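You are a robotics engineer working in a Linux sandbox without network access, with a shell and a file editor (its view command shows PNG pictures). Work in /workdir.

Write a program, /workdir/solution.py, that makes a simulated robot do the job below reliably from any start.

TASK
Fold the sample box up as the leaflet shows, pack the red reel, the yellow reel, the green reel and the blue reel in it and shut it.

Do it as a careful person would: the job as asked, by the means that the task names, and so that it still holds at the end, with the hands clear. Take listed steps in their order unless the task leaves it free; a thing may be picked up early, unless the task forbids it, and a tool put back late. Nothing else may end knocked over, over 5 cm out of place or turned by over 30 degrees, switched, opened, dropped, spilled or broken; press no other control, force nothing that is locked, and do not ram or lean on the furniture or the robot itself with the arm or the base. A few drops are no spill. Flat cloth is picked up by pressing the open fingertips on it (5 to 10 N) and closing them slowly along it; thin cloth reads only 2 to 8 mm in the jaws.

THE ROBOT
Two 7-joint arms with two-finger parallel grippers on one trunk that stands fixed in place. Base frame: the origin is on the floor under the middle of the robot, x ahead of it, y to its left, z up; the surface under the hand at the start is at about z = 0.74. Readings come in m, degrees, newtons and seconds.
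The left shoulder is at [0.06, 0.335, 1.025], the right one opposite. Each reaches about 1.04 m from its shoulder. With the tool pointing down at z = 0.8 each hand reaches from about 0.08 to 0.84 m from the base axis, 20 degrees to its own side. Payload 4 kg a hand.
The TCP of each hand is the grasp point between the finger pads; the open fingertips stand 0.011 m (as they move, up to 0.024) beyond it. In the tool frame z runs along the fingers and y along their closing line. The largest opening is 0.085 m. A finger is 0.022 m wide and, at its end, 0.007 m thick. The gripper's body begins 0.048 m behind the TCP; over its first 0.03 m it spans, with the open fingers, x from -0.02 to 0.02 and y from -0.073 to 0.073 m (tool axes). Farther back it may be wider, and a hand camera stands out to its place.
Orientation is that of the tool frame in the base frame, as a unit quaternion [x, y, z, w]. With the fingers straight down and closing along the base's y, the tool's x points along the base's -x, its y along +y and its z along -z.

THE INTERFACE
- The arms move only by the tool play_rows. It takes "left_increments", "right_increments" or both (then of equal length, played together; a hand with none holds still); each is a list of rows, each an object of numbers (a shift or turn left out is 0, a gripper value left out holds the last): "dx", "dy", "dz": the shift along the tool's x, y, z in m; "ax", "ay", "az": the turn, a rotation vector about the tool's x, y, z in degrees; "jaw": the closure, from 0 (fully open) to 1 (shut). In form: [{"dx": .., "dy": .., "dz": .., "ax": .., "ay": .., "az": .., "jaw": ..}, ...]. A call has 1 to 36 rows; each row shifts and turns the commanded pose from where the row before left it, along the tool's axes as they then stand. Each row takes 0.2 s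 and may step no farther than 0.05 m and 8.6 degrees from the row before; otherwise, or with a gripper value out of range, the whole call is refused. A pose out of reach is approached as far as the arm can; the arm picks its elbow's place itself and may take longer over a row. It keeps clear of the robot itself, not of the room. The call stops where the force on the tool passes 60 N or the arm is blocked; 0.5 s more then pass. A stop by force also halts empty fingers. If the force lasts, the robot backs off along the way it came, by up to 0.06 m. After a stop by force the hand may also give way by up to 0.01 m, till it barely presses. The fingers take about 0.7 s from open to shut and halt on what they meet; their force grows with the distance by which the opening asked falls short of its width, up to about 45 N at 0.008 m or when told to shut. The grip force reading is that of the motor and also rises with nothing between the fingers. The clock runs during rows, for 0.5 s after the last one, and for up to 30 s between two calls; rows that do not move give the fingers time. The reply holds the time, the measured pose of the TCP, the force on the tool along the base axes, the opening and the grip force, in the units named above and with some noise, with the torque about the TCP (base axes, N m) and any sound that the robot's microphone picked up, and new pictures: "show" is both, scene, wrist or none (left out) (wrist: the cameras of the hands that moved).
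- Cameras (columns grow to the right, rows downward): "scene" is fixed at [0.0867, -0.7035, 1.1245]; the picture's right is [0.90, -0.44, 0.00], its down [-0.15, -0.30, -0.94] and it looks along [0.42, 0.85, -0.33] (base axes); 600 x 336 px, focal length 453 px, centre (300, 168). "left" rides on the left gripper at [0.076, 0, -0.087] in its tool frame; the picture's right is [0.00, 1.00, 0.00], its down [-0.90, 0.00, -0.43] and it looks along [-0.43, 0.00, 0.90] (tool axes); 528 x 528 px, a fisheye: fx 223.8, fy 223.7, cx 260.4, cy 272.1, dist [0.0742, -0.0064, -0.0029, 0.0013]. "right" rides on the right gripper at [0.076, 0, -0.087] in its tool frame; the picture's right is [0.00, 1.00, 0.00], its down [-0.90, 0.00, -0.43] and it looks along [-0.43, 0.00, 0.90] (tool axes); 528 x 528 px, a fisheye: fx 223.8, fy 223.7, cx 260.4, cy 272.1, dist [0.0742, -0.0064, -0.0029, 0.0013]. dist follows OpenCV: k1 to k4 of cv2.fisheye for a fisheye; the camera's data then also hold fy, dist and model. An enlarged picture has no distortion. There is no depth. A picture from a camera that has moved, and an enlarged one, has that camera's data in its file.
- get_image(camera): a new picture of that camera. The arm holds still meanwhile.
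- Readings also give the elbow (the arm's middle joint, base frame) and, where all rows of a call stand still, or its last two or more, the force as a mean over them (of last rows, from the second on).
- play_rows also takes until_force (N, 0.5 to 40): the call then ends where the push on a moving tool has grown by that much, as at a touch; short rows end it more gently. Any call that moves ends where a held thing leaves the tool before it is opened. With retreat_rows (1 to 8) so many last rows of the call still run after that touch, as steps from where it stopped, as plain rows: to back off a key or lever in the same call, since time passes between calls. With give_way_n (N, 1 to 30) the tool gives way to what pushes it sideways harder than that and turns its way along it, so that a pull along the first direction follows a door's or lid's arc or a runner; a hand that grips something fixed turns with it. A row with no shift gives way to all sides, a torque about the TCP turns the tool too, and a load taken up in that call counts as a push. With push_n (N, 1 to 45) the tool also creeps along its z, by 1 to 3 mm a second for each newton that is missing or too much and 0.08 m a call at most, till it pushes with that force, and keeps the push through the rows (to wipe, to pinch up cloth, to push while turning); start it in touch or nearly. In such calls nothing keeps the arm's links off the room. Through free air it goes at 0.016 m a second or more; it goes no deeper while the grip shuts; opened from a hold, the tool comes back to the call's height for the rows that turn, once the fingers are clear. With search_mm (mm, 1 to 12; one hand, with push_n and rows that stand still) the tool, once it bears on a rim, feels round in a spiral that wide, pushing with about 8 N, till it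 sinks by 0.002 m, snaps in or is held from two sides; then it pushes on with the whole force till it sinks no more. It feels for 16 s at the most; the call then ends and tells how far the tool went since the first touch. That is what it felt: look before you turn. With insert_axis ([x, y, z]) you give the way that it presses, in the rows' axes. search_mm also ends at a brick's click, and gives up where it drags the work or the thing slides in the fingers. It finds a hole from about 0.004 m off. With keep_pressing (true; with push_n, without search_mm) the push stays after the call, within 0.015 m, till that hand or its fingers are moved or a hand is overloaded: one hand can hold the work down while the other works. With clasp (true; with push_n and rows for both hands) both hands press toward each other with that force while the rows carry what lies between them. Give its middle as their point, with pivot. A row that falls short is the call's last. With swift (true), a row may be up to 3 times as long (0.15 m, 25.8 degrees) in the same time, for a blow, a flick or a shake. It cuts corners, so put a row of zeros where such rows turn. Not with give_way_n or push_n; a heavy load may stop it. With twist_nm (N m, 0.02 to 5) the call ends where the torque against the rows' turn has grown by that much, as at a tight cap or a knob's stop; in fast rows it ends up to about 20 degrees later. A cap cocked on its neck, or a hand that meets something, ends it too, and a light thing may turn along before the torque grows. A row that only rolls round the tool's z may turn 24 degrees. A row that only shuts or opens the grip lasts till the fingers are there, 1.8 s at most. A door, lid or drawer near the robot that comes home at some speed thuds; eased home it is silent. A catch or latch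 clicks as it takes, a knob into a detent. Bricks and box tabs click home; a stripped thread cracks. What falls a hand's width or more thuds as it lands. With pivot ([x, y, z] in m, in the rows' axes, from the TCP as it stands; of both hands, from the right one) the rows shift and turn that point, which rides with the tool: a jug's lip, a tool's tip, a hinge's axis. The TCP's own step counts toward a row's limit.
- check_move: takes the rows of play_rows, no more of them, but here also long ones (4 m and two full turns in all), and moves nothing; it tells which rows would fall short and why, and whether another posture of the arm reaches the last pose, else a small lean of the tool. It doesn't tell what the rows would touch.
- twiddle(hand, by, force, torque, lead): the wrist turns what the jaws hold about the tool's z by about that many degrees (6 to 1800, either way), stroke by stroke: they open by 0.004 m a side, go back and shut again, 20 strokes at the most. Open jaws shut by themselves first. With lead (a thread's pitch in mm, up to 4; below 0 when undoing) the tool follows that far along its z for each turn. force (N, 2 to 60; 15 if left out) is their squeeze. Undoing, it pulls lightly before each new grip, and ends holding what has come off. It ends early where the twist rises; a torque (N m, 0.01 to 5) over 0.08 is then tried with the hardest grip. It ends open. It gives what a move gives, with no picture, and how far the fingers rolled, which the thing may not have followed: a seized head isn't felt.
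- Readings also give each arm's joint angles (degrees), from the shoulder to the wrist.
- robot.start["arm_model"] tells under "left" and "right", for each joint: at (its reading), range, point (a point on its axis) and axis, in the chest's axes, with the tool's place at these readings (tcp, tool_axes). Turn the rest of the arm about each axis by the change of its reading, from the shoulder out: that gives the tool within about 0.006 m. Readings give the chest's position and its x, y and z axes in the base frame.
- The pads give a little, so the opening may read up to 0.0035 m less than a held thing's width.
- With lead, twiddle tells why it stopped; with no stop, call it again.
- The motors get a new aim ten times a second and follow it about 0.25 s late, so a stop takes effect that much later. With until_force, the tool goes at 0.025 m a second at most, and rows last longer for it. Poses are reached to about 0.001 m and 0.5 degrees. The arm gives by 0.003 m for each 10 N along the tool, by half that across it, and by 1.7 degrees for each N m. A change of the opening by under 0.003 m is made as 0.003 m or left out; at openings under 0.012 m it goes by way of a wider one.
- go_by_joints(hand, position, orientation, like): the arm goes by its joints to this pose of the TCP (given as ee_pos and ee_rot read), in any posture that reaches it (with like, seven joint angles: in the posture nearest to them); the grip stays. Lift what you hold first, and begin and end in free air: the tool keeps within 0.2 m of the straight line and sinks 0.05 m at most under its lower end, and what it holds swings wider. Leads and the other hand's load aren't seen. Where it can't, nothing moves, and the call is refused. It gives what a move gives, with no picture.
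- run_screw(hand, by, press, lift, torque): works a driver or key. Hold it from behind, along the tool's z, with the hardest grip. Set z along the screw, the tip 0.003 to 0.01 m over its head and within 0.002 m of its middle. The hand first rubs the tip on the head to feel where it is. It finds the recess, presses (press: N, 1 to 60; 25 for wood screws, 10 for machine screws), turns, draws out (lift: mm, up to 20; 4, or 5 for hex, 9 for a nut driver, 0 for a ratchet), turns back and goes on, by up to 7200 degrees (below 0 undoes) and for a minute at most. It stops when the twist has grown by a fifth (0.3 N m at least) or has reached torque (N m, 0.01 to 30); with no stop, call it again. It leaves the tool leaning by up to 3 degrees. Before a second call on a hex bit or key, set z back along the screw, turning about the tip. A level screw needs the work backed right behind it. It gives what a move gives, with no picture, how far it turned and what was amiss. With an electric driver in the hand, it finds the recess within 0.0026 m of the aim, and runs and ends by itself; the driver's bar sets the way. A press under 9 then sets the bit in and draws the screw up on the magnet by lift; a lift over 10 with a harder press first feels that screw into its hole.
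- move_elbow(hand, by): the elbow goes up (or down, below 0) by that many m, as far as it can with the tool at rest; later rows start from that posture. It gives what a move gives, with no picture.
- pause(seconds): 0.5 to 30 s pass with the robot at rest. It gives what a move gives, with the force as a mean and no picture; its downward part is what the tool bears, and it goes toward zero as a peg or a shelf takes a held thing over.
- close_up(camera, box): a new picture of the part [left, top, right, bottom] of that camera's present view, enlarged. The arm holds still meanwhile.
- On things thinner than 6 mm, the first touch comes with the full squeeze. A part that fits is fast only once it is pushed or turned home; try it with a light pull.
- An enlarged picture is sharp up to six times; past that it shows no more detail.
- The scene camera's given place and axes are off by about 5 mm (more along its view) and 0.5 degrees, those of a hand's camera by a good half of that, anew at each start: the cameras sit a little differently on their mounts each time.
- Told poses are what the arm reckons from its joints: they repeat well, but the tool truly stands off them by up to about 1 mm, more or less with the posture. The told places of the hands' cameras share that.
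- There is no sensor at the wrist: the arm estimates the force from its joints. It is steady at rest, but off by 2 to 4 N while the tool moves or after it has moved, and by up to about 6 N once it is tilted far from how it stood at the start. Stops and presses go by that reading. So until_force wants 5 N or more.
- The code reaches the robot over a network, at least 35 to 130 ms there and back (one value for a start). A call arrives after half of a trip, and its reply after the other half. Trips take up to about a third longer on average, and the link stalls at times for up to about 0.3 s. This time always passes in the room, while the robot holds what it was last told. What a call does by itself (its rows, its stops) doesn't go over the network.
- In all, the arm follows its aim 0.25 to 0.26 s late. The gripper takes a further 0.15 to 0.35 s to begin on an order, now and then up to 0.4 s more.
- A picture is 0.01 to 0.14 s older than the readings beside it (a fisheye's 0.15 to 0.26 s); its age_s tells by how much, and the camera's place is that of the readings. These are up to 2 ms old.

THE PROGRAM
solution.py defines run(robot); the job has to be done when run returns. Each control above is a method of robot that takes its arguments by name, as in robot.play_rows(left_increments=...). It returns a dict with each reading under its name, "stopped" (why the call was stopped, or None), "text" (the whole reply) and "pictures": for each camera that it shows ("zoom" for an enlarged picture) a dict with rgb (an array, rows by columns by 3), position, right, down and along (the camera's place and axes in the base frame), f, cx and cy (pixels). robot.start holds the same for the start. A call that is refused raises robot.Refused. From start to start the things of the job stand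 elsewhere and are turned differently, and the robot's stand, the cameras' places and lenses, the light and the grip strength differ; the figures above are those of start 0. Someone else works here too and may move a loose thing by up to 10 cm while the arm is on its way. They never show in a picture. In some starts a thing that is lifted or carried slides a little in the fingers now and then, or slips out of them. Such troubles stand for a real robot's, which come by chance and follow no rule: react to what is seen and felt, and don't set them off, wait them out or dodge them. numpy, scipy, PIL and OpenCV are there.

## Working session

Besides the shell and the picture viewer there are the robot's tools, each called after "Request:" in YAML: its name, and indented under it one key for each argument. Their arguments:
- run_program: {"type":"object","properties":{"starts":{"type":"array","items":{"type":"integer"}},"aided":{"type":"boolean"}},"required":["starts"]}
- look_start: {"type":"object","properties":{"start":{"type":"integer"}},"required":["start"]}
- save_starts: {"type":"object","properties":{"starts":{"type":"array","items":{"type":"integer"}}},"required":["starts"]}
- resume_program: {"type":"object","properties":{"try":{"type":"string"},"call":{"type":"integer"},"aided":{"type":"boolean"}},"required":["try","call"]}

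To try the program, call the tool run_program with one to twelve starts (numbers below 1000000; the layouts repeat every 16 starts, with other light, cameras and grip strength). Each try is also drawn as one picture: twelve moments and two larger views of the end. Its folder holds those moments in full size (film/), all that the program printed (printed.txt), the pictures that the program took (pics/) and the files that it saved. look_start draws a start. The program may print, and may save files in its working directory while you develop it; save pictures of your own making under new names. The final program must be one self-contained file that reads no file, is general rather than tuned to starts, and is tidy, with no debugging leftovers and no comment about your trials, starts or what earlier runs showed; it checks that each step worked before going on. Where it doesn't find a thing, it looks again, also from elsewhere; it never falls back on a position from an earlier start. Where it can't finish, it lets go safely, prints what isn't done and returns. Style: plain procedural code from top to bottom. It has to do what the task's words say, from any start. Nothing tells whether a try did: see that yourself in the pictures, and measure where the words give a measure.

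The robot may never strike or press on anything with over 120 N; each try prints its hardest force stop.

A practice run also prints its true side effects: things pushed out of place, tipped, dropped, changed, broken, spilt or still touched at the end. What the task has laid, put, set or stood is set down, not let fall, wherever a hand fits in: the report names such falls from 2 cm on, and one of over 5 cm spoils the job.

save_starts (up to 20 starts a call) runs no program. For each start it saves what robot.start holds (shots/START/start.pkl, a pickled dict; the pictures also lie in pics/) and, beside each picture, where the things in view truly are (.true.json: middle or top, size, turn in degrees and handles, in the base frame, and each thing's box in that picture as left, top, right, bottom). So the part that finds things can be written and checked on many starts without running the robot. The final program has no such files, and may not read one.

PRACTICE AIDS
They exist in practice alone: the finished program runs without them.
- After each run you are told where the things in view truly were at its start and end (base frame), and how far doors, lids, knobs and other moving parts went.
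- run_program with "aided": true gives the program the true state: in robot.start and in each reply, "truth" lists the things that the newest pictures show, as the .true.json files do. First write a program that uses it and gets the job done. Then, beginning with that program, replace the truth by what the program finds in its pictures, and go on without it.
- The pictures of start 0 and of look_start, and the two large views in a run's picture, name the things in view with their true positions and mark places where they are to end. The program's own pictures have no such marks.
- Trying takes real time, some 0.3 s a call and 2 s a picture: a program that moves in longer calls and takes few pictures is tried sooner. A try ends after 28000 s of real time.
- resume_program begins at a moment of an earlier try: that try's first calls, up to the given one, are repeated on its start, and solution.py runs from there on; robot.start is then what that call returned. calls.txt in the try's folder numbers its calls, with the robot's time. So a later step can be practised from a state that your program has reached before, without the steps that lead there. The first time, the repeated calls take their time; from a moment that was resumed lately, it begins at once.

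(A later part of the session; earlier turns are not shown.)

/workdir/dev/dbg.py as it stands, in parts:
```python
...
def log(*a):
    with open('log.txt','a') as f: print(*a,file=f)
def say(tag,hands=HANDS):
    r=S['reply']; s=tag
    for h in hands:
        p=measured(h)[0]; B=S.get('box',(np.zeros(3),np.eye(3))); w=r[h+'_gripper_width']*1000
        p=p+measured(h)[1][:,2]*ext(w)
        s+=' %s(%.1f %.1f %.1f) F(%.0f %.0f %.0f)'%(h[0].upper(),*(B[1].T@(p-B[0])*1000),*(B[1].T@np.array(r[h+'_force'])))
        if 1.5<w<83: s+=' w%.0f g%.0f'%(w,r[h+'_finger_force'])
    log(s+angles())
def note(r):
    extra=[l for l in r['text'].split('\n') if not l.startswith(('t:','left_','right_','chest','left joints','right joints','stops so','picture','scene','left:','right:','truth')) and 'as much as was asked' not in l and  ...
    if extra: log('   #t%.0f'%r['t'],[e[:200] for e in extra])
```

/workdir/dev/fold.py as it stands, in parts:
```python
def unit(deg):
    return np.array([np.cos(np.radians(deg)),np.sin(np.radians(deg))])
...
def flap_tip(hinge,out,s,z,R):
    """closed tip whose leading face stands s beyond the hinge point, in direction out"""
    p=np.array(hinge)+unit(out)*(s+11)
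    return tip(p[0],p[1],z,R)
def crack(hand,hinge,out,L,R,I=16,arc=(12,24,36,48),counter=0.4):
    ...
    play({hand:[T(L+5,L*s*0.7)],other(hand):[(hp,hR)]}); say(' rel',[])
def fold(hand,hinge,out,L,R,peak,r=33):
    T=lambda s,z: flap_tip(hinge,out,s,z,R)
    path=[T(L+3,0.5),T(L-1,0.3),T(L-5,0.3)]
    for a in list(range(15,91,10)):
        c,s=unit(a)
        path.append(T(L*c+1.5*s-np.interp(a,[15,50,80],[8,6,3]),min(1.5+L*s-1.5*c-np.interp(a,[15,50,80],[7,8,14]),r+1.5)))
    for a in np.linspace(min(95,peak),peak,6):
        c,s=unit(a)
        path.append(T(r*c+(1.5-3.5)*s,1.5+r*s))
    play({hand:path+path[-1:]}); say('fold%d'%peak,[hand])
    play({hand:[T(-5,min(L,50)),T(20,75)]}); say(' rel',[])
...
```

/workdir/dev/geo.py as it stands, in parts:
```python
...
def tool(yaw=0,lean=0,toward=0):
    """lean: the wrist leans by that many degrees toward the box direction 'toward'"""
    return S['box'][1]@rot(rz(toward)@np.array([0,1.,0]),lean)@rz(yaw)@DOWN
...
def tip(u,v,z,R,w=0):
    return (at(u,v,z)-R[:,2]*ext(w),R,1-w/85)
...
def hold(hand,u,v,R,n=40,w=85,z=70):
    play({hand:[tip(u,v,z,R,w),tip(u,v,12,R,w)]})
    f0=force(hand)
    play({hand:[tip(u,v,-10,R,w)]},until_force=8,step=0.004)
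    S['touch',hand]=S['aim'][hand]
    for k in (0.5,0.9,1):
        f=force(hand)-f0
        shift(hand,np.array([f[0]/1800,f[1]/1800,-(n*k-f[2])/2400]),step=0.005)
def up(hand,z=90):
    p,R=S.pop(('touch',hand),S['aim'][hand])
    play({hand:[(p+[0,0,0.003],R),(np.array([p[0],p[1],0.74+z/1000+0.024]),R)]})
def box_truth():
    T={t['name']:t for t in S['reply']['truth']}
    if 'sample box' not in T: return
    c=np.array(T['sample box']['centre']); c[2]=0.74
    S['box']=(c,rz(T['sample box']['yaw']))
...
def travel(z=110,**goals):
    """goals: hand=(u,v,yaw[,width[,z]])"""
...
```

```bash
cd /workdir
cat > dev/base.py <<'E'
import numpy as np
import cv2
from scipy.spatial.transform import Rotation as Rot

HANDS = ("left", "right")
S = {}
DOWN = np.array([[-1.0, 0, 0], [0, 1, 0], [0, 0, -1]])


def rot(axis, deg):
    axis = np.asarray(axis, float)
    return Rot.from_rotvec(axis / np.linalg.norm(axis) * np.radians(deg)).as_matrix()


def rz(deg):
    return rot([0, 0, 1], deg)


def measured(hand):
    r = S["reply"]
    return np.array(r[hand + "_ee_pos"], float), Rot.from_quat(r[hand + "_ee_rot"]).as_matrix()


def begin(robot):
    S["robot"], S["reply"] = robot, robot.start
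    S["aim"] = {h: measured(h) for h in HANDS}


def between(a, b, t):
    turn = Rot.from_matrix(a[1].T @ b[1]).as_rotvec()
    return a[0] + (b[0] - a[0]) * t, a[1] @ Rot.from_rotvec(turn * t).as_matrix()


def next_rows(paths, step, turn):
    """Up to 36 rows from the commanded poses on; with each, the pose reached and the waypoints done."""
    rows = {h: [] for h in paths}
    trail = []
    last = {h: S["aim"][h] for h in paths}
    for k, goals in enumerate(zip(*paths.values())):
        goals, first = dict(zip(paths, goals)), last
        n = 1
        for h, goal in goals.items():
            angle = np.degrees(Rot.from_matrix(first[h][1].T @ goal[1]).magnitude())
            n = max(n, int(np.ceil(max(np.linalg.norm(goal[0] - first[h][0]) / step, angle / turn) - 1e-6)))
        for i in range(1, n + 1):
            poses = {h: between(first[h], goals[h], i / n) for h in paths}
            for h, (p, R) in poses.items():
                shift = last[h][1].T @ (p - last[h][0])
                angles = Rot.from_matrix(last[h][1].T @ R).as_rotvec(degrees=True)
                row = dict(zip(("dx", "dy", "dz", "ax", "ay", "az"), map(float, np.r_[shift, angles])))
                if len(goals[h]) > 2:
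                    row["jaw"] = float(goals[h][2])
                rows[h].append(row)
            last = poses
            trail.append((poses, k + (i == n)))
            if len(trail) == 36:
                return rows, trail
    return rows, trail


def play(paths, step=0.04, turn=8.0, carrying=False, **options):
    """paths: {hand: [(p, R) or (p, R, jaw), ...]} of equal length"""
    while True:
        rows, trail = next_rows(paths, step, turn)
        r = S["reply"] = S["robot"].play_rows(**{h + "_increments": rows[h] for h in paths}, **options)
        note(r)
        poses, done = trail[-1]
        for h in paths:
            first, (p, R) = S["aim"][h][0], poses[h]
            if r["stopped"] and "row's line" in r["text"]:
                line = (p - first) / np.linalg.norm(p - first)
                S["aim"][h] = (first + line * (line @ (measured(h)[0] - first)), R)
            elif r["stopped"] or h + " hand out of reach" in r["text"]:
                S["aim"][h] = measured(h)
            else:
                S["aim"][h] = (p, R)
        if r["stopped"]:
            if carrying or "left the tool" not in r["text"]:
                return r
            row = int(r["text"].split("stopped in row")[1].split()[0])
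            done = trail[row - 2][1] if row > 1 else 0
        paths = {h: path[done:] for h, path in paths.items()}
        if not len(paths[h]):
            return r

E
python - <<'E'
s=open('dev/fold.py').read()
s=s[:s.index('def fold(')]+'''def fold(hand,hinge,out,L,R,peak,r=33,dwell=10):
    T=lambda s,z: flap_tip(hinge,out,s,z,R)
    def pt(a):
        c,s=unit(a); return T(r*c-2*s,1.5+r*s)
    path=[T(L+3,0.5),T(L-1,0.3),T(L-5,0.3)]
    for a in list(range(15,91,10)):
        c,s=unit(a)
        path.append(T(L*c+1.5*s-np.interp(a,[15,50,80],[8,6,3]),min(1.5+L*s-1.5*c-np.interp(a,[15,50,80],[7,8,14]),r+1.5)))
    path+=[pt(a) for a in np.linspace(95,peak,6)]
    play({hand:path+path[-1:]}); say('fold%d'%peak,[hand])
    S['robot'].pause(seconds=dwell)
    play({hand:[pt(a) for a in np.linspace(peak,75,8)]+[T(18,r+1.5),T(18,75)]}); say(' rel',[])
def ear(hand,su,sv,R,peak,dwell=10,z=18,r=36):
    def pt(e,z=z):
        c,s=unit(e)
        along=np.array([-s,c]); normal=np.array([c,s])
        p=np.array([np.interp(e,[0,90],[94,87.5]),88.4])+along*r+normal*(1.5+np.abs(normal)@[11,9.5])
        return tip(su*p[0],sv*p[1],z,R)
    play({hand:[pt(-35,80),pt(-35)]+[pt(a) for a in np.linspace(-15,peak,14)]+[pt(peak)]}); say('ear%d'%peak,[hand])
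    S['robot'].pause(seconds=dwell)
    play({hand:[pt(a) for a in np.linspace(peak,70,6)]+[pt(70,80)]}); say(' rel',[])
'''
open('dev/fold.py','w').write(s)
E
cat > dev/e4.py <<'E'

def part1():
    RL=tool(0); RR=tool(-180)
    travel(left=(-50,0,0,85),right=(150,0,-180))
    hold('left',-45,0,tool(0,10,180),42); say('hold',['left'])
    crack('right',(86.5,0),0,48.5,RR,16)
    fold('right',(86.5,0),0,48.5,RR,155)
    up('left')
    travel(90,left=(-150,0,0),right=(60,0,-180,85)); box_truth()
    hold('right',45,0,tool(-180,10,0),42); say('hold',['right'])
    crack('left',(-86.5,0),180,48.5,RL,16)
    fold('left',(-86.5,0),180,48.5,RL,155)
    ear('left',-1,1,RL,149)
    ear('left',-1,-1,RL,149)
    up('right')
    travel(90,left=(-60,0,0,85),right=(150,0,-180)); box_truth()
    hold('left',-45,0,tool(0,10,180),42); say('hold',['left'])
    ear('right',1,1,RR,149)
    ear('right',1,-1,RR,149)
    up('left')
    travel(left=(0,45,270,85,120),right=(0,-215,-90)); box_truth()
    log('CALL',S['reply']['t'])
def part2():
    hold('left',0,45,tool(270,12,90),42); say('hold',['left'])
    L=101.5
    crack('right',(0,-91.5),270,L,tool(-90),13,(7,14,21))
    T=lambda s,z: flap_tip((0,-91.5),270,s,z,tool(-90))
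    path=[T(L+4,0.5),T(L-5,0.3)]
    for a in (15,25,35,45,60,75,90,100):
        c,s=unit(a)
        path.append(T((L-5)*c+1.5*s,min((L-3)*s-6,75)))
    play({'right':path}); say('up',['right'])
    S['robot'].pause(seconds=8)
    play({'right':[T(10,75),T(40,75),T(80,75)]}); say('rel',['right'])
    travel(right=(0,-185,-180,0,75))
    R=tool(-180)
    def go(tag,*pts,**k):
        play({'right':[tip(0,v,z,R,w) for v,z,w in pts]},**k); say(tag,['right'])
    go('a90',(-150,75,0),(-130,80,0),(-102,88,0))
    for a in (60,45,30,15,0):
        c,s=unit(a)
        go('roll%d'%a,(-88+38*c-np.interp(a,[0,20,40,90],[0,4,9,11]),52+38*s,0),show='scene' if a in(45,0) else 'none')
    go('open',*[(-50-w/2,52,w) for w in (14,14,28,28,42,42,54,54)])
    go('d1',(-74,44,48),show='scene')
    go('d2',(-75,36,44))
    go('d3',(-77,28,36),show='scene')
    go('d4',(-80,20,28))
    go('d5',(-84,12,20),show='scene')
    go('d6',(-88,8,12))
    go('d7',(-88,8,6),show='scene')
    go('rel',(-88,8,24),(-88,8,24),(-88,80,24),show='both')
    up('left'); say('end',[])
E
echo '
def run(robot):
    begin(robot); box_truth(); part1(); part2()' > dev/m.py
./mk base dbg geo fold e4 m
```

```text
(no output)
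```

Request:
run_program:
  starts: [7]
  aided: true

```text
start 7: the program ran to its end; ended at 202 s after 74 calls; force stops 0; side effects: none; picture: runs/025_start7/film.png
truly, at the start (base frame, m): sample box middle [0.371, 0.014, 0.741], turned -8.0 degrees; red reel middle [0.618, 0.178, 0.751], turned 93.0 degrees; sample box inside top [0.372, 0.016, 0.743], turned -8.0 degrees; yellow reel middle [0.621, 0.096, 0.751], turned -72.0 degrees; green reel middle [0.604, -0.005, 0.751], turned 173.0 degrees; blue reel middle [0.554, -0.167, 0.751], turned -87.0 degrees; sample box right lid wing middle [0.502, 0.227, 0.741], turned to 0.0 degrees (shut 90.0, open 0.0); sample box right back ear middle [0.497, 0.113, 0.741], turned to 0.0 degrees (shut 90.0, open 0.0); sample box lid middle [0.402, 0.238, 0.741], turned to 0.0 degrees (shut 90.0, open 0.0); sample box back wall middle [0.387, 0.129, 0.741], turned to -0.0 degrees (shut 90.0, open 0.0); sample box lid flap middle [0.417, 0.343, 0.741], turned to 0.0 degrees (shut 90.0, open 0.0); sample box right side middle [0.481, -0.001, 0.741], turned to 0.0 degrees (shut 90.0, open 0.0); sample box left lid wing middle [0.303, 0.255, 0.741], turned to 0.0 degrees (shut 90.0, open 0.0); sample box left back ear middle [0.278, 0.143, 0.741], turned to 0.0 degrees (shut 90.0, open 0.0); sample box right front ear middle [0.465, -0.118, 0.741], turned to -0.0 degrees (shut 90.0, open 0.0); alcohol bottle middle [0.325, -0.345, 0.783], turned -90.0 degrees
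truly, at the end (base frame, m): sample box middle [0.372, 0.015, 0.741], turned -9.0 degrees; red reel middle [0.618, 0.178, 0.751], turned 93.0 degrees; sample box inside top [0.372, 0.017, 0.743], turned -9.0 degrees; yellow reel middle [0.621, 0.096, 0.751], turned -72.0 degrees; green reel middle [0.604, -0.005, 0.751], turned 173.0 degrees; blue reel middle [0.554, -0.167, 0.751], turned -87.0 degrees; sample box wall top middle [0.359, -0.072, 0.79], turned to 77.6 degrees (shut 90.0, open 0.0); sample box inner wall middle [0.36, -0.069, 0.767], turned to 101.3 degrees (shut 90.0, open 0.0); sample box front wall middle [0.358, -0.076, 0.766], turned to 89.6 degrees (shut 90.0, open 0.0); sample box left front ear middle [0.302, -0.064, 0.766], turned to 89.6 degrees (shut 90.0, open 0.0); sample box right front ear middle [0.416, -0.081, 0.766], turned to 89.6 degrees (shut 90.0, open 0.0); sample box left back ear middle [0.326, 0.112, 0.766], turned to 88.7 degrees (shut 90.0, open 0.0); sample box right back ear middle [0.445, 0.096, 0.766], turned to 84.3 degrees (shut 90.0, open 0.0); sample box back wall middle [0.389, 0.13, 0.742], turned to 0.3 degrees (shut 90.0, open 0.0); sample box right side middle [0.458, 0.002, 0.766], turned to 88.6 degrees (shut 90.0, open 0.0); sample box left side middle [0.286, 0.028, 0.766], turned to 89.3 degrees (shut 90.0, open 0.0)
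truly, parts that move: sample box right lid wing turns from 90 (shut) to 0 (open) degrees: 0 at the start, 0 to 0 on the way, 0 at the end; sample box right back ear turns from 90 (shut) to 0 (open) degrees: 0 at the start, -21 to 142.6 on the way, 84.3 at the end; sample box lid turns from 90 (shut) to 0 (open) degrees: 0 at the start, -0.2 to 0 on the way, -0.2 at the end; sample box back wall turns from 90 (shut) to 0 (open) degrees: -0 at the start, -0 to 0.5 on the way, 0.3 at the end; sample box lid flap turns from 90 (shut) to 0 (open) degrees: 0 at the start, 0 to 0 on the way, 0 at the end; sample box right side turns from 90 (shut) to 0 (open) degrees: 0 at the start, 0 to 143.7 on the way, 88.6 at the end; sample box left lid wing turns from 90 (shut) to 0 (open) degrees: 0 at the start, 0 to 0 on the way, 0 at the end; sample box left back ear turns from 90 (shut) to 0 (open) degrees: 0 at the start, -27.9 to 149.5 on the way, 88.7 at the end
```

```bash
cd /workdir && ./lg
```

```text
hold L(-45.1 -0.2 3.8) F(-0 2 42) box(0.371, 0.014, 0.741, -8.0, 0)
crack I16 L(-45.0 -0.2 3.6) F(-8 2 44) R(129.9 -0.4 36.2) F(12 -1 7) RS=48
 rel RS=20
fold155 R(72.0 -0.0 24.2) F(4 -2 13) RS=140 RFE=-10 RBE=-10
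 rel RS=85
hold R(44.9 -0.3 3.3) F(-2 -3 39) RBE=-8
crack I16 L(-133.2 3.4 30.2) F(-25 5 13) R(46.8 -0.8 3.2) F(6 -3 36) LS=39 RFE=-8 box(0.373, 0.015, 0.741, -9.0, 0)
 rel LS=14
fold155 L(-69.9 -0.1 21.8) F(-8 2 18) LS=143 LFE=-16 LBE=-16
 rel LS=87 LFE=-13 LBE=-13 box(0.373, 0.015, 0.741, -8.0, 0)
ear149 L(-55.3 65.9 18.3) F(0 3 2) LS=84 LBE=150
 rel LS=82 LBE=89
ear149 L(-55.0 -64.8 17.9) F(1 -0 2) LS=85 LFE=145
 rel LS=81 LFE=86
hold L(-44.3 1.0 3.6) F(-4 1 43)
ear149 R(54.6 65.4 18.3) F(-2 -0 2) RBE=143
 rel RS=82 RBE=84 box(0.373, 0.015, 0.741, -9.0, 0)
ear149 R(54.6 -65.7 17.8) F(-1 -0 2) RS=84 RFE=144 box(0.373, 0.015, 0.741, -8.0, 0)
 rel RS=82 RFE=86
CALL 155.2
hold L(0.2 45.8 4.0) F(-2 3 43) box(0.372, 0.015, 0.741, -9.0, 0)
crack I13 L(0.1 45.8 3.8) F(-5 12 47) R(-0.8 -191.8 33.3) F(2 -11 2) WT=23 IW=18
 rel WT=6 IW=4
up R(-0.6 -90.3 73.9) F(0 -5 1) RFE=101 LFE=99 FW=92 WT=17 IW=10
rel R(0.2 -183.3 74.1) F(0 -0 2) RFE=86 LFE=86 FW=52 WT=8 IW=4
a90 R(-0.2 -102.7 87.0) F(-0 -1 1) RFE=88 LFE=88 FW=84 WT=10
roll60 R(-0.0 -80.4 84.0) F(-2 -3 -0) RFE=98 LFE=97 FW=92 WT=17 IW=11
roll45 R(-0.2 -71.3 78.9) F(-2 -4 3) RFE=107 LFE=106 WT=24 IW=16
roll30 R(-0.1 -63.4 71.0) F(0 -5 6) RFE=110 LFE=109 FW=93 WT=39
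roll15 R(0.0 -56.0 62.1) F(-0 -3 5) RFE=112 LFE=111 WT=56
roll0 R(0.0 -54.0 57.2) F(-2 -9 17) RFE=114 WT=54 IW=27
open R(0.7 -74.7 55.2) F(-0 1 8) w55 g2 LS=83 RFE=112 WT=58
d1 R(0.8 -69.9 48.5) F(-0 1 10) w49 g3 RS=86 LS=86 RFE=110 LFE=109 FW=91 WT=63 IW=31
d2 R(0.8 -74.5 36.8) F(-0 -1 4) w45 g1 RS=89 LS=89 RFE=91 LFE=91 WT=81 IW=34
d3 R(0.5 -75.9 29.1) F(-0 1 4) w37 g1 FW=89 WT=94
d4 R(-0.0 -79.3 21.0) F(-1 2 6) w28 g1 WT=97 IW=48
d5 R(0.1 -82.6 15.2) F(-2 2 9) w22 g7 IW=63
d6 R(0.2 -83.5 15.1) F(-4 4 18) w20 g32 WT=89 IW=74
d7 R(0.2 -84.0 15.1) F(-3 3 19) w19 g45 WT=86 IW=78
rel R(-0.3 -88.5 79.5) F(0 -2 1) w24 g0 WT=77 IW=102
end
```

```bash
cd /workdir && cat runs/025_start7/calls.txt | sed -n '44,74p' | tr '\n' ';'; python - <<'E'
from PIL import Image
import glob
fs=sorted(glob.glob('/workdir/runs/025_start7/pics/*scene.png'))[-7:]
ims=[Image.open(f).crop((170,130,370,310)).resize((400,360),Image.LANCZOS) for f in fs]
ims.append(Image.open(sorted(glob.glob('/workdir/runs/025_start7/pics/*right.png'))[-1]).crop((64,40,464,400)))
W=Image.new('RGB',(1600,720))
for i,im in enumerate(ims): W.paste(im,(i%4*400,i//4*360))
W.save('/workdir/pics/m.png')
E
```

```text
44 146.6 s play_rows;45 148.0 s play_rows;46 155.2 s play_rows;47 156.5 s play_rows;48 158.0 s play_rows;49 159.0 s play_rows;50 159.9 s play_rows;51 160.7 s play_rows;52 162.5 s play_rows;53 164.7 s play_rows;54 165.5 s play_rows;55 168.1 s play_rows;56 176.7 s pause;57 178.6 s play_rows;58 181.6 s play_rows;59 182.8 s play_rows;60 183.6 s play_rows;61 184.3 s play_rows;62 185.1 s play_rows;63 185.9 s play_rows;64 186.7 s play_rows;65 188.9 s play_rows;66 190.2 s play_rows;67 191.5 s play_rows;68 192.8 s play_rows;69 194.1 s play_rows;70 195.3 s play_rows;71 196.6 s play_rows;72 197.4 s play_rows;73 200.4 s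 play_rows;74 201.8 s play_rows;
```

View /workdir/pics/m.png

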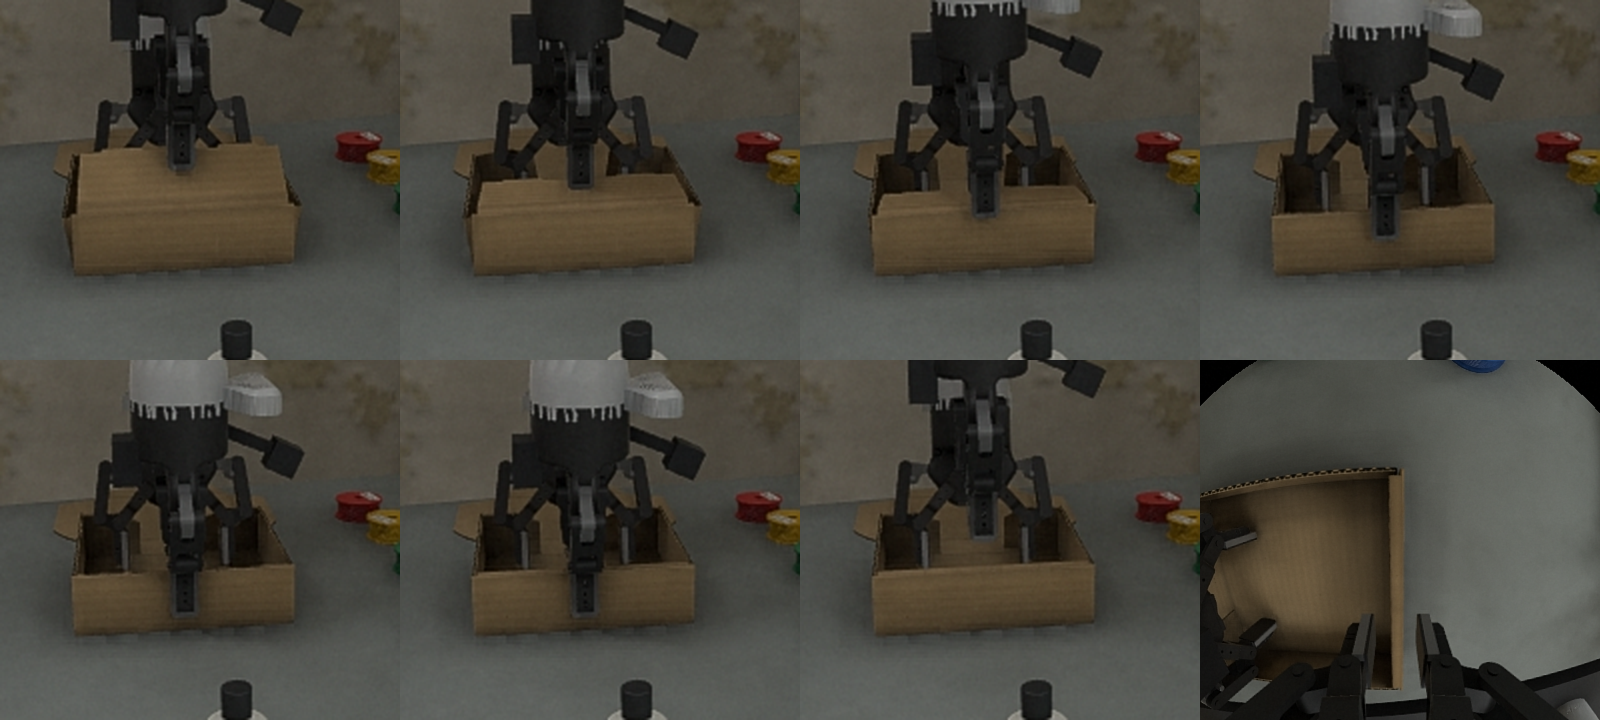

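```bash
cd /workdir
python - <<'E'
s=open('dev/e4.py').read()
i=s.index("    go('open',")
s=s[:i]+'''    go('open',*[(-50-w/2,52,w) for w in (14,14,28,28,42,42,54,54)])
    go('d2',(-74,44,48),(-75,36,44))
    go('d3',(-77,28,36))
    go('d4',(-80,23,28))
    go('d5',(-84,22,20))
    go('d6',(-86,22,15))
    go('d7',(-88,22,10))
    go('d8',(-88,22,5)); log(S['reply']['text'][-400:])
    go('rel',(-88,22,30),(-88,22,30),(-88,70,30))
    go('top',(-88,70,0),(-88,56,0))
    go('press',(-88,50,0))
    go('press',(-88,45,0))
    S['robot'].pause(seconds=8)
    go('rel',(-88,80,0))
    up('left'); say('end',[])
'''
s=s.replace(",show='scene' if a in(45,0) else 'none')",")")
open('dev/e4.py','w').write(s)
E
echo '
def run(robot):
    begin(robot); box_truth(); part2()' > dev/m.py
./mk base dbg geo fold e4 m
```

```text
(no output)
```

Request:
resume_program:
  try: "025_start7"
  call: 46
  aided: true

```text
start 7: the program ran to its end; ended at 214 s after 33 calls; force stops 0; side effects: none; picture: runs/026_start7/film.png
truly, at the start (base frame, m): sample box middle [0.371, 0.014, 0.741], turned -8.0 degrees; red reel middle [0.618, 0.178, 0.751], turned 93.0 degrees; sample box inside top [0.372, 0.016, 0.743], turned -8.0 degrees; yellow reel middle [0.621, 0.096, 0.751], turned -72.0 degrees; green reel middle [0.604, -0.005, 0.751], turned 173.0 degrees; blue reel middle [0.554, -0.167, 0.751], turned -87.0 degrees; sample box right lid wing middle [0.502, 0.227, 0.741], turned to 0.0 degrees (shut 90.0, open 0.0); sample box right back ear middle [0.497, 0.113, 0.741], turned to 0.0 degrees (shut 90.0, open 0.0); sample box lid middle [0.402, 0.238, 0.741], turned to 0.0 degrees (shut 90.0, open 0.0); sample box back wall middle [0.387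, 0.129, 0.741], turned to -0.0 degrees (shut 90.0, open 0.0); sample box lid flap middle [0.417, 0.343, 0.741], turned to 0.0 degrees (shut 90.0, open 0.0); sample box right side middle [0.481, -0.001, 0.741], turned to 0.0 degrees (shut 90.0, open 0.0); sample box left lid wing middle [0.303, 0.255, 0.741], turned to 0.0 degrees (shut 90.0, open 0.0); sample box left back ear middle [0.278, 0.143, 0.741], turned to 0.0 degrees (shut 90.0, open 0.0); sample box right front ear middle [0.465, -0.118, 0.741], turned to -0.0 degrees (shut 90.0, open 0.0); alcohol bottle middle [0.325, -0.345, 0.783], turned -90.0 degrees
truly, at the end (base frame, m): sample box middle [0.373, 0.016, 0.741], turned -9.0 degrees; red reel middle [0.618, 0.178, 0.751], turned 93.0 degrees; sample box inside top [0.373, 0.017, 0.743], turned -9.0 degrees; yellow reel middle [0.621, 0.096, 0.751], turned -72.0 degrees; green reel middle [0.604, -0.005, 0.751], turned 173.0 degrees; blue reel middle [0.554, -0.167, 0.751], turned -87.0 degrees; sample box inner wall middle [0.358, -0.084, 0.798], turned to 63.7 degrees (shut 90.0, open 0.0); sample box wall top middle [0.355, -0.104, 0.783], turned to 34.7 degrees (shut 90.0, open 0.0); sample box front wall middle [0.357, -0.09, 0.761], turned to 52.4 degrees (shut 90.0, open 0.0); sample box left front ear middle [0.301, -0.065, 0.767], turned to 86.1 degrees (shut 90.0, open 0.0); sample box right front ear middle [0.418, -0.083, 0.768], turned to 85.5 degrees (shut 90.0, open 0.0); sample box left back ear middle [0.326, 0.113, 0.767], turned to 88.7 degrees (shut 90.0, open 0.0); sample box right back ear middle [0.447, 0.096, 0.767], turned to 84.3 degrees (shut 90.0, open 0.0); sample box back wall middle [0.39, 0.13, 0.742], turned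 to 0.2 degrees (shut 90.0, open 0.0); sample box left side middle [0.286, 0.029, 0.766], turned to 87.5 degrees (shut 90.0, open 0.0); sample box right side middle [0.46, 0.002, 0.766], turned to 85.6 degrees (shut 90.0, open 0.0)
truly, parts that move: sample box right lid wing turns from 90 (shut) to 0 (open) degrees: 0 at the start, 0 to 0 on the way, 0 at the end; sample box right back ear turns from 90 (shut) to 0 (open) degrees: 0 at the start, -21 to 142.6 on the way, 84.3 at the end; sample box lid turns from 90 (shut) to 0 (open) degrees: 0 at the start, -0.2 to 0 on the way, -0.2 at the end; sample box back wall turns from 90 (shut) to 0 (open) degrees: -0 at the start, -0 to 0.4 on the way, 0.2 at the end; sample box lid flap turns from 90 (shut) to 0 (open) degrees: 0 at the start, 0 to 0 on the way, 0 at the end; sample box right side turns from 90 (shut) to 0 (open) degrees: 0 at the start, 0 to 143.7 on the way, 85.6 at the end; sample box left lid wing turns from 90 (shut) to 0 (open) degrees: 0 at the start, 0 to 0 on the way, 0 at the end; sample box left back ear turns from 90 (shut) to 0 (open) degrees: 0 at the start, -27.9 to 149.5 on the way, 88.7 at the end
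```

```bash
cd /workdir && ./lg
```

```text
hold L(0.1 44.6 4.0) F(-2 2 44) RS=82 LS=81 RFE=86 LFE=86 RBE=84 LBE=89 box(0.372, 0.015, 0.741, -9.0, 0)
crack I13 L(0.2 44.7 3.9) F(-3 11 46) R(-1.2 -191.2 34.1) F(2 -10 2) WT=23 IW=20
 rel WT=6 IW=5
up R(-0.8 -88.7 75.0) F(1 -5 3) RFE=100 LFE=99 FW=92 WT=17 IW=12
rel R(-0.1 -182.9 74.0) F(-1 -1 1) RFE=86 LFE=86 FW=52 WT=8 IW=6
a90 R(-0.5 -102.4 87.6) F(-1 -2 0) RFE=88 LFE=88 FW=83 WT=10
roll60 R(-0.2 -79.5 84.8) F(-2 -3 1) RFE=95 LFE=94 FW=91 WT=17 IW=13
roll45 R(-0.1 -70.5 79.5) F(-1 -4 5) RFE=106 LFE=104 WT=23 IW=17
roll30 R(-0.1 -62.5 71.6) F(-1 -4 5) RFE=108 LFE=107 FW=93 WT=38
roll15 R(0.2 -55.3 62.5) F(-0 -5 5) RFE=110 WT=54
roll0 R(0.5 -52.2 56.8) F(-2 -7 12) WT=44 IW=40
open R(0.2 -75.1 52.7) F(1 3 5) w55 g2 LS=83 RFE=89 LFE=89 FW=85 WT=56
d2 R(0.2 -73.2 37.0) F(1 0 6) w44 g0 RS=85 LS=85 RFE=92 LFE=92 FW=89 WT=59 IW=58
d3 R(0.4 -75.5 29.6) F(1 1 6) w37 g2 IW=70
d4 R(0.7 -79.0 24.7) F(1 1 6) w29 g2 WT=61 IW=83
d5 R(0.3 -83.4 22.4) F(1 -2 4) w20 g4 RS=87 LS=87 RFE=90 LFE=90 IW=99
d6 R(0.4 -85.7 22.1) F(3 -1 3) w15 g5 IW=107
d7 R(0.2 -87.9 21.8) F(1 1 3) w10 g4 FW=90 IW=116
d8 R(0.2 -88.2 21.8) F(3 -0 2) w9 g21 IW=117
right_force: [2.9, -0.8, 1.6]
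right_moment: [0.15, 0.41, 0.19]
right_gripper_width: 0.0093
right_finger_force: 20.9
right_joint angles: [38.0, 35.1, -3.4, 115.8, 3.4, 29.2, -52.6]
right_elbow: [0.254, -0.186, 1.369]
right joints allow a turn about the tool's z of: [90.0, -290.0]
chest position: [-0.0004, -0.0001, 1.0248]
chest axes: [[1.0, 0.0, 0.0006], [0.0, 1.0, 0.0001], [-0.0006, -0.0001, 1.0]]
rel R(0.2 -88.4 69.7) F(-0 -1 0) w30 g0 RS=86 RFE=86 LFE=86 FW=53 WT=35 IW=64
top R(-0.4 -88.3 55.4) F(-1 -2 2) FW=52 WT=39 IW=77
press R(0.1 -86.9 51.9) F(-1 -1 7) RS=89 IW=81
press R(-0.2 -86.3 50.2) F(-3 -1 13) RS=90 LS=90 RFE=88 IW=82
rel R(0.2 -87.8 80.0) F(1 1 1) RS=86 LS=88 RFE=86 WT=35 IW=64
end
```

```bash
cd /workdir && python - <<'E'
s=open('dev/e4.py').read()
i=s.index("    go('d2',")
s=s[:i]+'''    go('d2',(-74,44,48),(-75,36,44),(-77,28,36))
    go('pinch',(-80,23,28),(-84,22,20),(-86,22,15),(-88,22,10),(-88,22,6),(-88,22,6))
    go('seat',(-88,17,6))
    go('seat',(-88,12,6))
    go('seat',(-88,7,6))
    S['robot'].pause(seconds=10)
    go('rel',(-88,14,30),(-88,14,30),(-88,70,30))
    go('top',(-88,70,0),(-88,56,0))
    go('press',(-88,50,0))
    go('press',(-88,45,0))
    S['robot'].pause(seconds=8)
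    go('rel',(-88,80,0))
    up('left'); say('end',[])
'''
open('dev/e4.py','w').write(s)
E
./mk base dbg geo fold e4 m
```

```text
(no output)
```

Request:
resume_program:
  try: "025_start7"
  call: 46
  aided: true

```text
start 7: the program ran to its end; ended at 221 s after 32 calls; force stops 0; side effects: none; picture: runs/027_start7/film.png
truly, at the start (base frame, m): sample box middle [0.371, 0.014, 0.741], turned -8.0 degrees; red reel middle [0.618, 0.178, 0.751], turned 93.0 degrees; sample box inside top [0.372, 0.016, 0.743], turned -8.0 degrees; yellow reel middle [0.621, 0.096, 0.751], turned -72.0 degrees; green reel middle [0.604, -0.005, 0.751], turned 173.0 degrees; blue reel middle [0.554, -0.167, 0.751], turned -87.0 degrees; sample box right lid wing middle [0.502, 0.227, 0.741], turned to 0.0 degrees (shut 90.0, open 0.0); sample box right back ear middle [0.497, 0.113, 0.741], turned to 0.0 degrees (shut 90.0, open 0.0); sample box lid middle [0.402, 0.238, 0.741], turned to 0.0 degrees (shut 90.0, open 0.0); sample box back wall middle [0.387, 0.129, 0.741], turned to -0.0 degrees (shut 90.0, open 0.0); sample box lid flap middle [0.417, 0.343, 0.741], turned to 0.0 degrees (shut 90.0, open 0.0); sample box right side middle [0.481, -0.001, 0.741], turned to 0.0 degrees (shut 90.0, open 0.0); sample box left lid wing middle [0.303, 0.255, 0.741], turned to 0.0 degrees (shut 90.0, open 0.0); sample box left back ear middle [0.278, 0.143, 0.741], turned to 0.0 degrees (shut 90.0, open 0.0); sample box right front ear middle [0.465, -0.118, 0.741], turned to -0.0 degrees (shut 90.0, open 0.0); alcohol bottle middle [0.325, -0.345, 0.783], turned -90.0 degrees
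truly, at the end (base frame, m): sample box middle [0.373, 0.016, 0.741], turned -9.0 degrees; red reel middle [0.618, 0.178, 0.751], turned 93.0 degrees; sample box inside top [0.373, 0.017, 0.743], turned -9.0 degrees; yellow reel middle [0.621, 0.096, 0.751], turned -72.0 degrees; green reel middle [0.604, -0.005, 0.751], turned 173.0 degrees; blue reel middle [0.554, -0.167, 0.751], turned -87.0 degrees; sample box inner wall middle [0.358, -0.087, 0.798], turned to 47.7 degrees (shut 90.0, open 0.0); sample box wall top middle [0.355, -0.106, 0.781], turned to 47.5 degrees (shut 90.0, open 0.0); sample box front wall middle [0.357, -0.091, 0.76], turned to 48.1 degrees (shut 90.0, open 0.0); sample box left front ear middle [0.302, -0.065, 0.767], turned to 86.1 degrees (shut 90.0, open 0.0); sample box right front ear middle [0.418, -0.083, 0.768], turned to 85.5 degrees (shut 90.0, open 0.0); sample box left back ear middle [0.326, 0.113, 0.767], turned to 88.7 degrees (shut 90.0, open 0.0); sample box right back ear middle [0.447, 0.096, 0.767], turned to 84.3 degrees (shut 90.0, open 0.0); sample box back wall middle [0.39, 0.13, 0.742], turned to 0.3 degrees (shut 90.0, open 0.0); sample box left side middle [0.287, 0.029, 0.766], turned to 87.6 degrees (shut 90.0, open 0.0); sample box right side middle [0.46, 0.002, 0.766], turned to 85.6 degrees (shut 90.0, open 0.0)
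truly, parts that move: sample box right lid wing turns from 90 (shut) to 0 (open) degrees: 0 at the start, 0 to 0 on the way, 0 at the end; sample box right back ear turns from 90 (shut) to 0 (open) degrees: 0 at the start, 0 to 84.4 on the way, 84.3 at the end; sample box lid turns from 90 (shut) to 0 (open) degrees: 0 at the start, 0 to 0 on the way, 0 at the end; sample box back wall turns from 90 (shut) to 0 (open) degrees: -0 at the start, -0 to 0.5 on the way, 0.3 at the end; sample box lid flap turns from 90 (shut) to 0 (open) degrees: 0 at the start, 0 to 0 on the way, 0 at the end; sample box right side turns from 90 (shut) to 0 (open) degrees: 0 at the start, 0 to 90.3 on the way, 85.6 at the end; sample box left lid wing turns from 90 (shut) to 0 (open) degrees: 0 at the start, 0 to 0 on the way, 0 at the end; sample box left back ear turns from 90 (shut) to 0 (open) degrees: 0 at the start, 0 to 88.7 on the way, 88.7 at the end
```

```bash
cd /workdir && ./lg | tail -n +7; tail -1 runs/027*/calls.txt
```

```text
roll60 R(-0.1 -79.4 84.4) F(-2 -3 2) RFE=95 LFE=95 FW=91 WT=17 IW=13
roll45 R(0.2 -70.4 79.2) F(-2 -4 5) RFE=106 LFE=105 WT=23 IW=17
roll30 R(0.2 -62.4 71.5) F(-1 -3 5) RFE=109 LFE=108 FW=93 WT=38
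roll15 R(0.1 -55.2 62.4) F(-0 -4 4) RFE=111 WT=54
roll0 R(0.5 -52.2 56.9) F(-3 -8 13) WT=47 IW=36
open R(1.0 -74.4 53.7) F(1 3 5) w54 g2 RS=83 LS=83 RFE=94 LFE=93 FW=86 WT=58
d2 R(0.9 -74.4 30.0) F(0 -0 6) w36 g1 RS=87 LS=87 FW=91 WT=71 IW=56
pinch R(0.4 -84.7 23.3) F(1 2 5) w17 g29 RS=89 LS=89 RFE=90 LFE=90 FW=89 WT=87 IW=76
seat R(0.4 -84.7 23.3) F(-1 0 16) w17 g29
seat R(0.4 -84.7 23.3) F(-2 -2 28) w17 g29
seat R(0.4 -84.7 23.3) F(-4 -4 38) w17 g29
rel R(0.4 -88.0 69.8) F(-1 -0 0) w29 g0 RS=86 LS=88 RFE=86 LFE=86 FW=54 WT=48 IW=48
top R(-0.0 -88.0 55.6) F(-0 -1 4) FW=48 WT=59 IW=57
press R(0.0 -87.2 52.3) F(-2 0 8) RS=89 RFE=87 IW=60
press R(0.1 -86.8 50.7) F(-1 -1 14) RS=90 LS=90 WT=61
rel R(-0.5 -88.1 79.5) F(-0 0 1) RS=86 LS=88 RFE=86 WT=48 IW=48
end
78 220.7 s play_rows
```

```bash
cd /workdir && python - <<'E'
s=open('dev/e4.py').read()
i=s.index("    go('d2',")
s=s[:i]+'''    go('d2',(-74,44,48),(-75,36,44),(-77,28,36),(-79,21,30),(-80,19,26))
    go('pinch',*[(-80-8*min(1,k/6),19+k,max(5,26-3*k)) for k in range(1,13)])
    go('seat',(-88,22,5),(-88,12,5))
    go('seat',(-88,6,5))
    go('seat',(-88,0,5))
    go('ease',(-88,2,14),(-88,2,14),(-88,2,14))
    S['robot'].pause(seconds=10)
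    go('rel',(-88,14,14),(-88,14,30),(-88,14,30),(-88,70,30))
    go('top',(-88,70,0),(-88,56,0))
    go('press',(-88,50,0))
    go('press',(-88,45,0))
    S['robot'].pause(seconds=8)
    go('rel',(-88,80,0))
    up('left'); say('end',[])
'''
open('dev/e4.py','w').write(s)
E
./mk base dbg geo fold e4 m
```

```text
(no output)
```

Request:
resume_program:
  try: "025_start7"
  call: 46
  aided: true

```text
start 7: the program ran to its end; ended at 226 s after 33 calls; force stops 0; side effects: none; picture: runs/028_start7/film.png
truly, at the start (base frame, m): sample box middle [0.371, 0.014, 0.741], turned -8.0 degrees; red reel middle [0.618, 0.178, 0.751], turned 93.0 degrees; sample box inside top [0.372, 0.016, 0.743], turned -8.0 degrees; yellow reel middle [0.621, 0.096, 0.751], turned -72.0 degrees; green reel middle [0.604, -0.005, 0.751], turned 173.0 degrees; blue reel middle [0.554, -0.167, 0.751], turned -87.0 degrees; sample box right lid wing middle [0.502, 0.227, 0.741], turned to 0.0 degrees (shut 90.0, open 0.0); sample box right back ear middle [0.497, 0.113, 0.741], turned to 0.0 degrees (shut 90.0, open 0.0); sample box lid middle [0.402, 0.238, 0.741], turned to 0.0 degrees (shut 90.0, open 0.0); sample box back wall middle [0.387, 0.129, 0.741], turned to -0.0 degrees (shut 90.0, open 0.0); sample box lid flap middle [0.417, 0.343, 0.741], turned to 0.0 degrees (shut 90.0, open 0.0); sample box right side middle [0.481, -0.001, 0.741], turned to 0.0 degrees (shut 90.0, open 0.0); sample box left lid wing middle [0.303, 0.255, 0.741], turned to 0.0 degrees (shut 90.0, open 0.0); sample box left back ear middle [0.278, 0.143, 0.741], turned to 0.0 degrees (shut 90.0, open 0.0); sample box right front ear middle [0.465, -0.118, 0.741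], turned to -0.0 degrees (shut 90.0, open 0.0); alcohol bottle middle [0.325, -0.345, 0.783], turned -90.0 degrees
truly, at the end (base frame, m): sample box middle [0.373, 0.016, 0.741], turned -9.0 degrees; red reel middle [0.618, 0.178, 0.751], turned 93.0 degrees; sample box inside top [0.373, 0.018, 0.743], turned -9.0 degrees; yellow reel middle [0.621, 0.096, 0.751], turned -72.0 degrees; green reel middle [0.604, -0.005, 0.751], turned 173.0 degrees; blue reel middle [0.554, -0.167, 0.751], turned -87.0 degrees; sample box inner wall middle [0.358, -0.083, 0.796], turned to 69.7 degrees (shut 90.0, open 0.0); sample box wall top middle [0.354, -0.104, 0.783], turned to 32.9 degrees (shut 90.0, open 0.0); sample box front wall middle [0.357, -0.089, 0.761], turned to 52.4 degrees (shut 90.0, open 0.0); sample box left front ear middle [0.301, -0.064, 0.767], turned to 86.1 degrees (shut 90.0, open 0.0); sample box right front ear middle [0.418, -0.083, 0.768], turned to 85.5 degrees (shut 90.0, open 0.0); sample box left back ear middle [0.326, 0.113, 0.767], turned to 88.7 degrees (shut 90.0, open 0.0); sample box right back ear middle [0.447, 0.096, 0.767], turned to 84.3 degrees (shut 90.0, open 0.0); sample box back wall middle [0.39, 0.13, 0.742], turned to 0.4 degrees (shut 90.0, open 0.0); sample box left side middle [0.286, 0.029, 0.766], turned to 87.5 degrees (shut 90.0, open 0.0); sample box right side middle [0.46, 0.003, 0.766], turned to 85.6 degrees (shut 90.0, open 0.0)
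truly, parts that move: sample box right lid wing turns from 90 (shut) to 0 (open) degrees: 0 at the start, 0 to 0 on the way, 0 at the end; sample box right back ear turns from 90 (shut) to 0 (open) degrees: 0 at the start, 0 to 84.4 on the way, 84.3 at the end; sample box lid turns from 90 (shut) to 0 (open) degrees: 0 at the start, 0 to 0 on the way, 0 at the end; sample box back wall turns from 90 (shut) to 0 (open) degrees: -0 at the start, -0 to 1.8 on the way, 0.4 at the end; sample box lid flap turns from 90 (shut) to 0 (open) degrees: 0 at the start, 0 to 0 on the way, 0 at the end; sample box right side turns from 90 (shut) to 0 (open) degrees: 0 at the start, 0 to 90.2 on the way, 85.6 at the end; sample box left lid wing turns from 90 (shut) to 0 (open) degrees: 0 at the start, 0 to 0 on the way, 0 at the end; sample box left back ear turns from 90 (shut) to 0 (open) degrees: 0 at the start, 0 to 88.7 on the way, 88.7 at the end
```

```bash
cd /workdir && ./lg | tail -n +11; tail -1 runs/028*/calls.txt
```

```text
roll0 R(0.5 -52.2 56.8) F(-2 -7 12) WT=44 IW=40
open R(0.2 -75.1 52.7) F(1 3 5) w55 g2 LS=83 RFE=89 LFE=89 FW=85 WT=56
d2 R(0.0 -79.9 19.6) F(1 -4 3) w26 g7 RS=87 LS=87 FW=89 WT=60 IW=92
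pinch R(-0.1 -87.2 26.0) F(-1 3 -12) w9 g28 IW=120 BW=2 box(0.373, 0.015, 0.744, -9.0, 1)
seat R(0.3 -88.1 21.7) F(-2 -5 21) w9 g28 box(0.373, 0.015, 0.741, -9.0, 0)
seat R(0.3 -88.0 21.5) F(-5 -8 34) w9 g28
seat R(1.0 -88.1 14.1) F(-4 -6 32) w9 g24
ease R(0.6 -86.5 2.8) F(1 2 4) w14 g1 WT=56 IW=118
rel R(0.2 -88.3 69.9) F(-0 0 2) w29 g0 RFE=86 LFE=86 FW=53 WT=33 IW=70
top R(-0.2 -88.5 55.6) F(-1 -0 3) FW=51 WT=36 IW=80
press R(0.2 -86.6 52.0) F(-2 1 7) LS=88 IW=84
press R(0.4 -85.6 50.2) F(-2 1 13) RS=90 LS=90 RFE=88 LFE=88 FW=53 IW=86
rel R(-0.3 -87.2 79.9) F(0 -1 -1) RS=86 LS=88 RFE=86 WT=33 IW=70
end LFE=86
79 225.5 s play_rows
```

```bash
cd /workdir && python - <<'E'
s=open('dev/e4.py').read()
i=s.index("    go('a90',")
s=s[:i]+'''    go('a90',(-150,72,0),(-130,70,0),(-102,67,0))
    for f in (20,40,60,75,90):
        c,s=unit(f); r=np.interp(f,[0,90],[20,15])
        k=np.interp(f,[55,75],[1,0])
        go('roll%d'%f,(-90.5+r*s-1.5*c-3-6.5*k+3*c,49.6+r*c+1.5*s-3*k-3*s,0))
    go('crease',(-80,40,0))
    S['robot'].pause(seconds=6)
    go('slide',(-78,49,0),(-50,50,0))
    go('open',*[(-50-w/2,51,w) for w in (14,14,28,28,42,42,54,54)])
    go('d2',(-74,44,48),(-75,36,44),(-77,28,36))
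    go('d3',(-79,21,30),(-80,17,26))
    go('pinch',*[(-80-8*min(1,k/6),17+k*1.2,max(5,26-3*k)) for k in range(1,11)])
    go('pinch2',(-88,32,5),(-88,35,5))
    go('seat',(-88,20,5),(-88,14,5))
    go('ease',(-88,14,14),(-88,14,14),(-88,10,14))
    S['robot'].pause(seconds=3)
    go('rel',(-88,14,30),(-88,14,30),(-88,14,30),(-88,14,30),(-88,70,30))
    go('top',(-88,70,0),(-88,56,0))
    go('press',(-88,50,0))
    go('press',(-88,42,0))
    S['robot'].pause(seconds=8)
    go('rel',(-88,80,0))
    up('left'); say('end',[])
'''
open('dev/e4.py','w').write(s)
E
./mk base dbg geo fold e4 m
```

```text
(no output)
```

Request:
resume_program:
  try: "025_start7"
  call: 46
  aided: true

```text
start 7: the program ran to its end; ended at 234 s after 38 calls; force stops 0; side effects: none; picture: runs/029_start7/film.png
truly, at the start (base frame, m): sample box middle [0.371, 0.014, 0.741], turned -8.0 degrees; red reel middle [0.618, 0.178, 0.751], turned 93.0 degrees; sample box inside top [0.372, 0.016, 0.743], turned -8.0 degrees; yellow reel middle [0.621, 0.096, 0.751], turned -72.0 degrees; green reel middle [0.604, -0.005, 0.751], turned 173.0 degrees; blue reel middle [0.554, -0.167, 0.751], turned -87.0 degrees; sample box right lid wing middle [0.502, 0.227, 0.741], turned to 0.0 degrees (shut 90.0, open 0.0); sample box right back ear middle [0.497, 0.113, 0.741], turned to 0.0 degrees (shut 90.0, open 0.0); sample box lid middle [0.402, 0.238, 0.741], turned to 0.0 degrees (shut 90.0, open 0.0); sample box back wall middle [0.387, 0.129, 0.741], turned to -0.0 degrees (shut 90.0, open 0.0); sample box lid flap middle [0.417, 0.343, 0.741], turned to 0.0 degrees (shut 90.0, open 0.0); sample box right side middle [0.481, -0.001, 0.741], turned to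 0.0 degrees (shut 90.0, open 0.0); sample box left lid wing middle [0.303, 0.255, 0.741], turned to 0.0 degrees (shut 90.0, open 0.0); sample box left back ear middle [0.278, 0.143, 0.741], turned to 0.0 degrees (shut 90.0, open 0.0); sample box right front ear middle [0.465, -0.118, 0.741], turned to -0.0 degrees (shut 90.0, open 0.0); alcohol bottle middle [0.325, -0.345, 0.783], turned -90.0 degrees
truly, at the end (base frame, m): sample box middle [0.374, 0.018, 0.741], turned -9.0 degrees; red reel middle [0.618, 0.178, 0.751], turned 93.0 degrees; sample box inside top [0.374, 0.019, 0.743], turned -9.0 degrees; yellow reel middle [0.621, 0.096, 0.751], turned -72.0 degrees; green reel middle [0.604, -0.005, 0.751], turned 173.0 degrees; blue reel middle [0.554, -0.167, 0.751], turned -87.0 degrees; sample box inner wall middle [0.358, -0.088, 0.809], turned to 5.0 degrees (shut 90.0, open 0.0); sample box wall top middle [0.356, -0.099, 0.784], turned to 54.3 degrees (shut 90.0, open 0.0); sample box front wall middle [0.358, -0.087, 0.761], turned to 55.4 degrees (shut 90.0, open 0.0); sample box left front ear middle [0.302, -0.063, 0.767], turned to 86.1 degrees (shut 90.0, open 0.0); sample box right front ear middle [0.419, -0.081, 0.768], turned to 85.5 degrees (shut 90.0, open 0.0); sample box right back ear middle [0.448, 0.098, 0.767], turned to 84.2 degrees (shut 90.0, open 0.0); sample box left back ear middle [0.327, 0.115, 0.767], turned to 88.6 degrees (shut 90.0, open 0.0); sample box right side middle [0.461, 0.004, 0.766], turned to 85.6 degrees (shut 90.0, open 0.0); sample box left side middle [0.287, 0.031, 0.766], turned to 87.2 degrees (shut 90.0, open 0.0); sample box back wall middle [0.391, 0.132, 0.741], turned to 0.0 degrees (shut 90.0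, open 0.0)
truly, parts that move: sample box right lid wing turns from 90 (shut) to 0 (open) degrees: 0 at the start, 0 to 0 on the way, 0 at the end; sample box right back ear turns from 90 (shut) to 0 (open) degrees: 0 at the start, 0 to 84.4 on the way, 84.2 at the end; sample box lid turns from 90 (shut) to 0 (open) degrees: 0 at the start, 0 to 0 on the way, 0 at the end; sample box back wall turns from 90 (shut) to 0 (open) degrees: -0 at the start, -0 to 0.4 on the way, 0 at the end; sample box lid flap turns from 90 (shut) to 0 (open) degrees: 0 at the start, 0 to 0 on the way, 0 at the end; sample box right side turns from 90 (shut) to 0 (open) degrees: 0 at the start, 0 to 89.9 on the way, 85.6 at the end; sample box left lid wing turns from 90 (shut) to 0 (open) degrees: 0 at the start, 0 to 0 on the way, 0 at the end; sample box left back ear turns from 90 (shut) to 0 (open) degrees: 0 at the start, 0 to 88.7 on the way, 88.6 at the end
```

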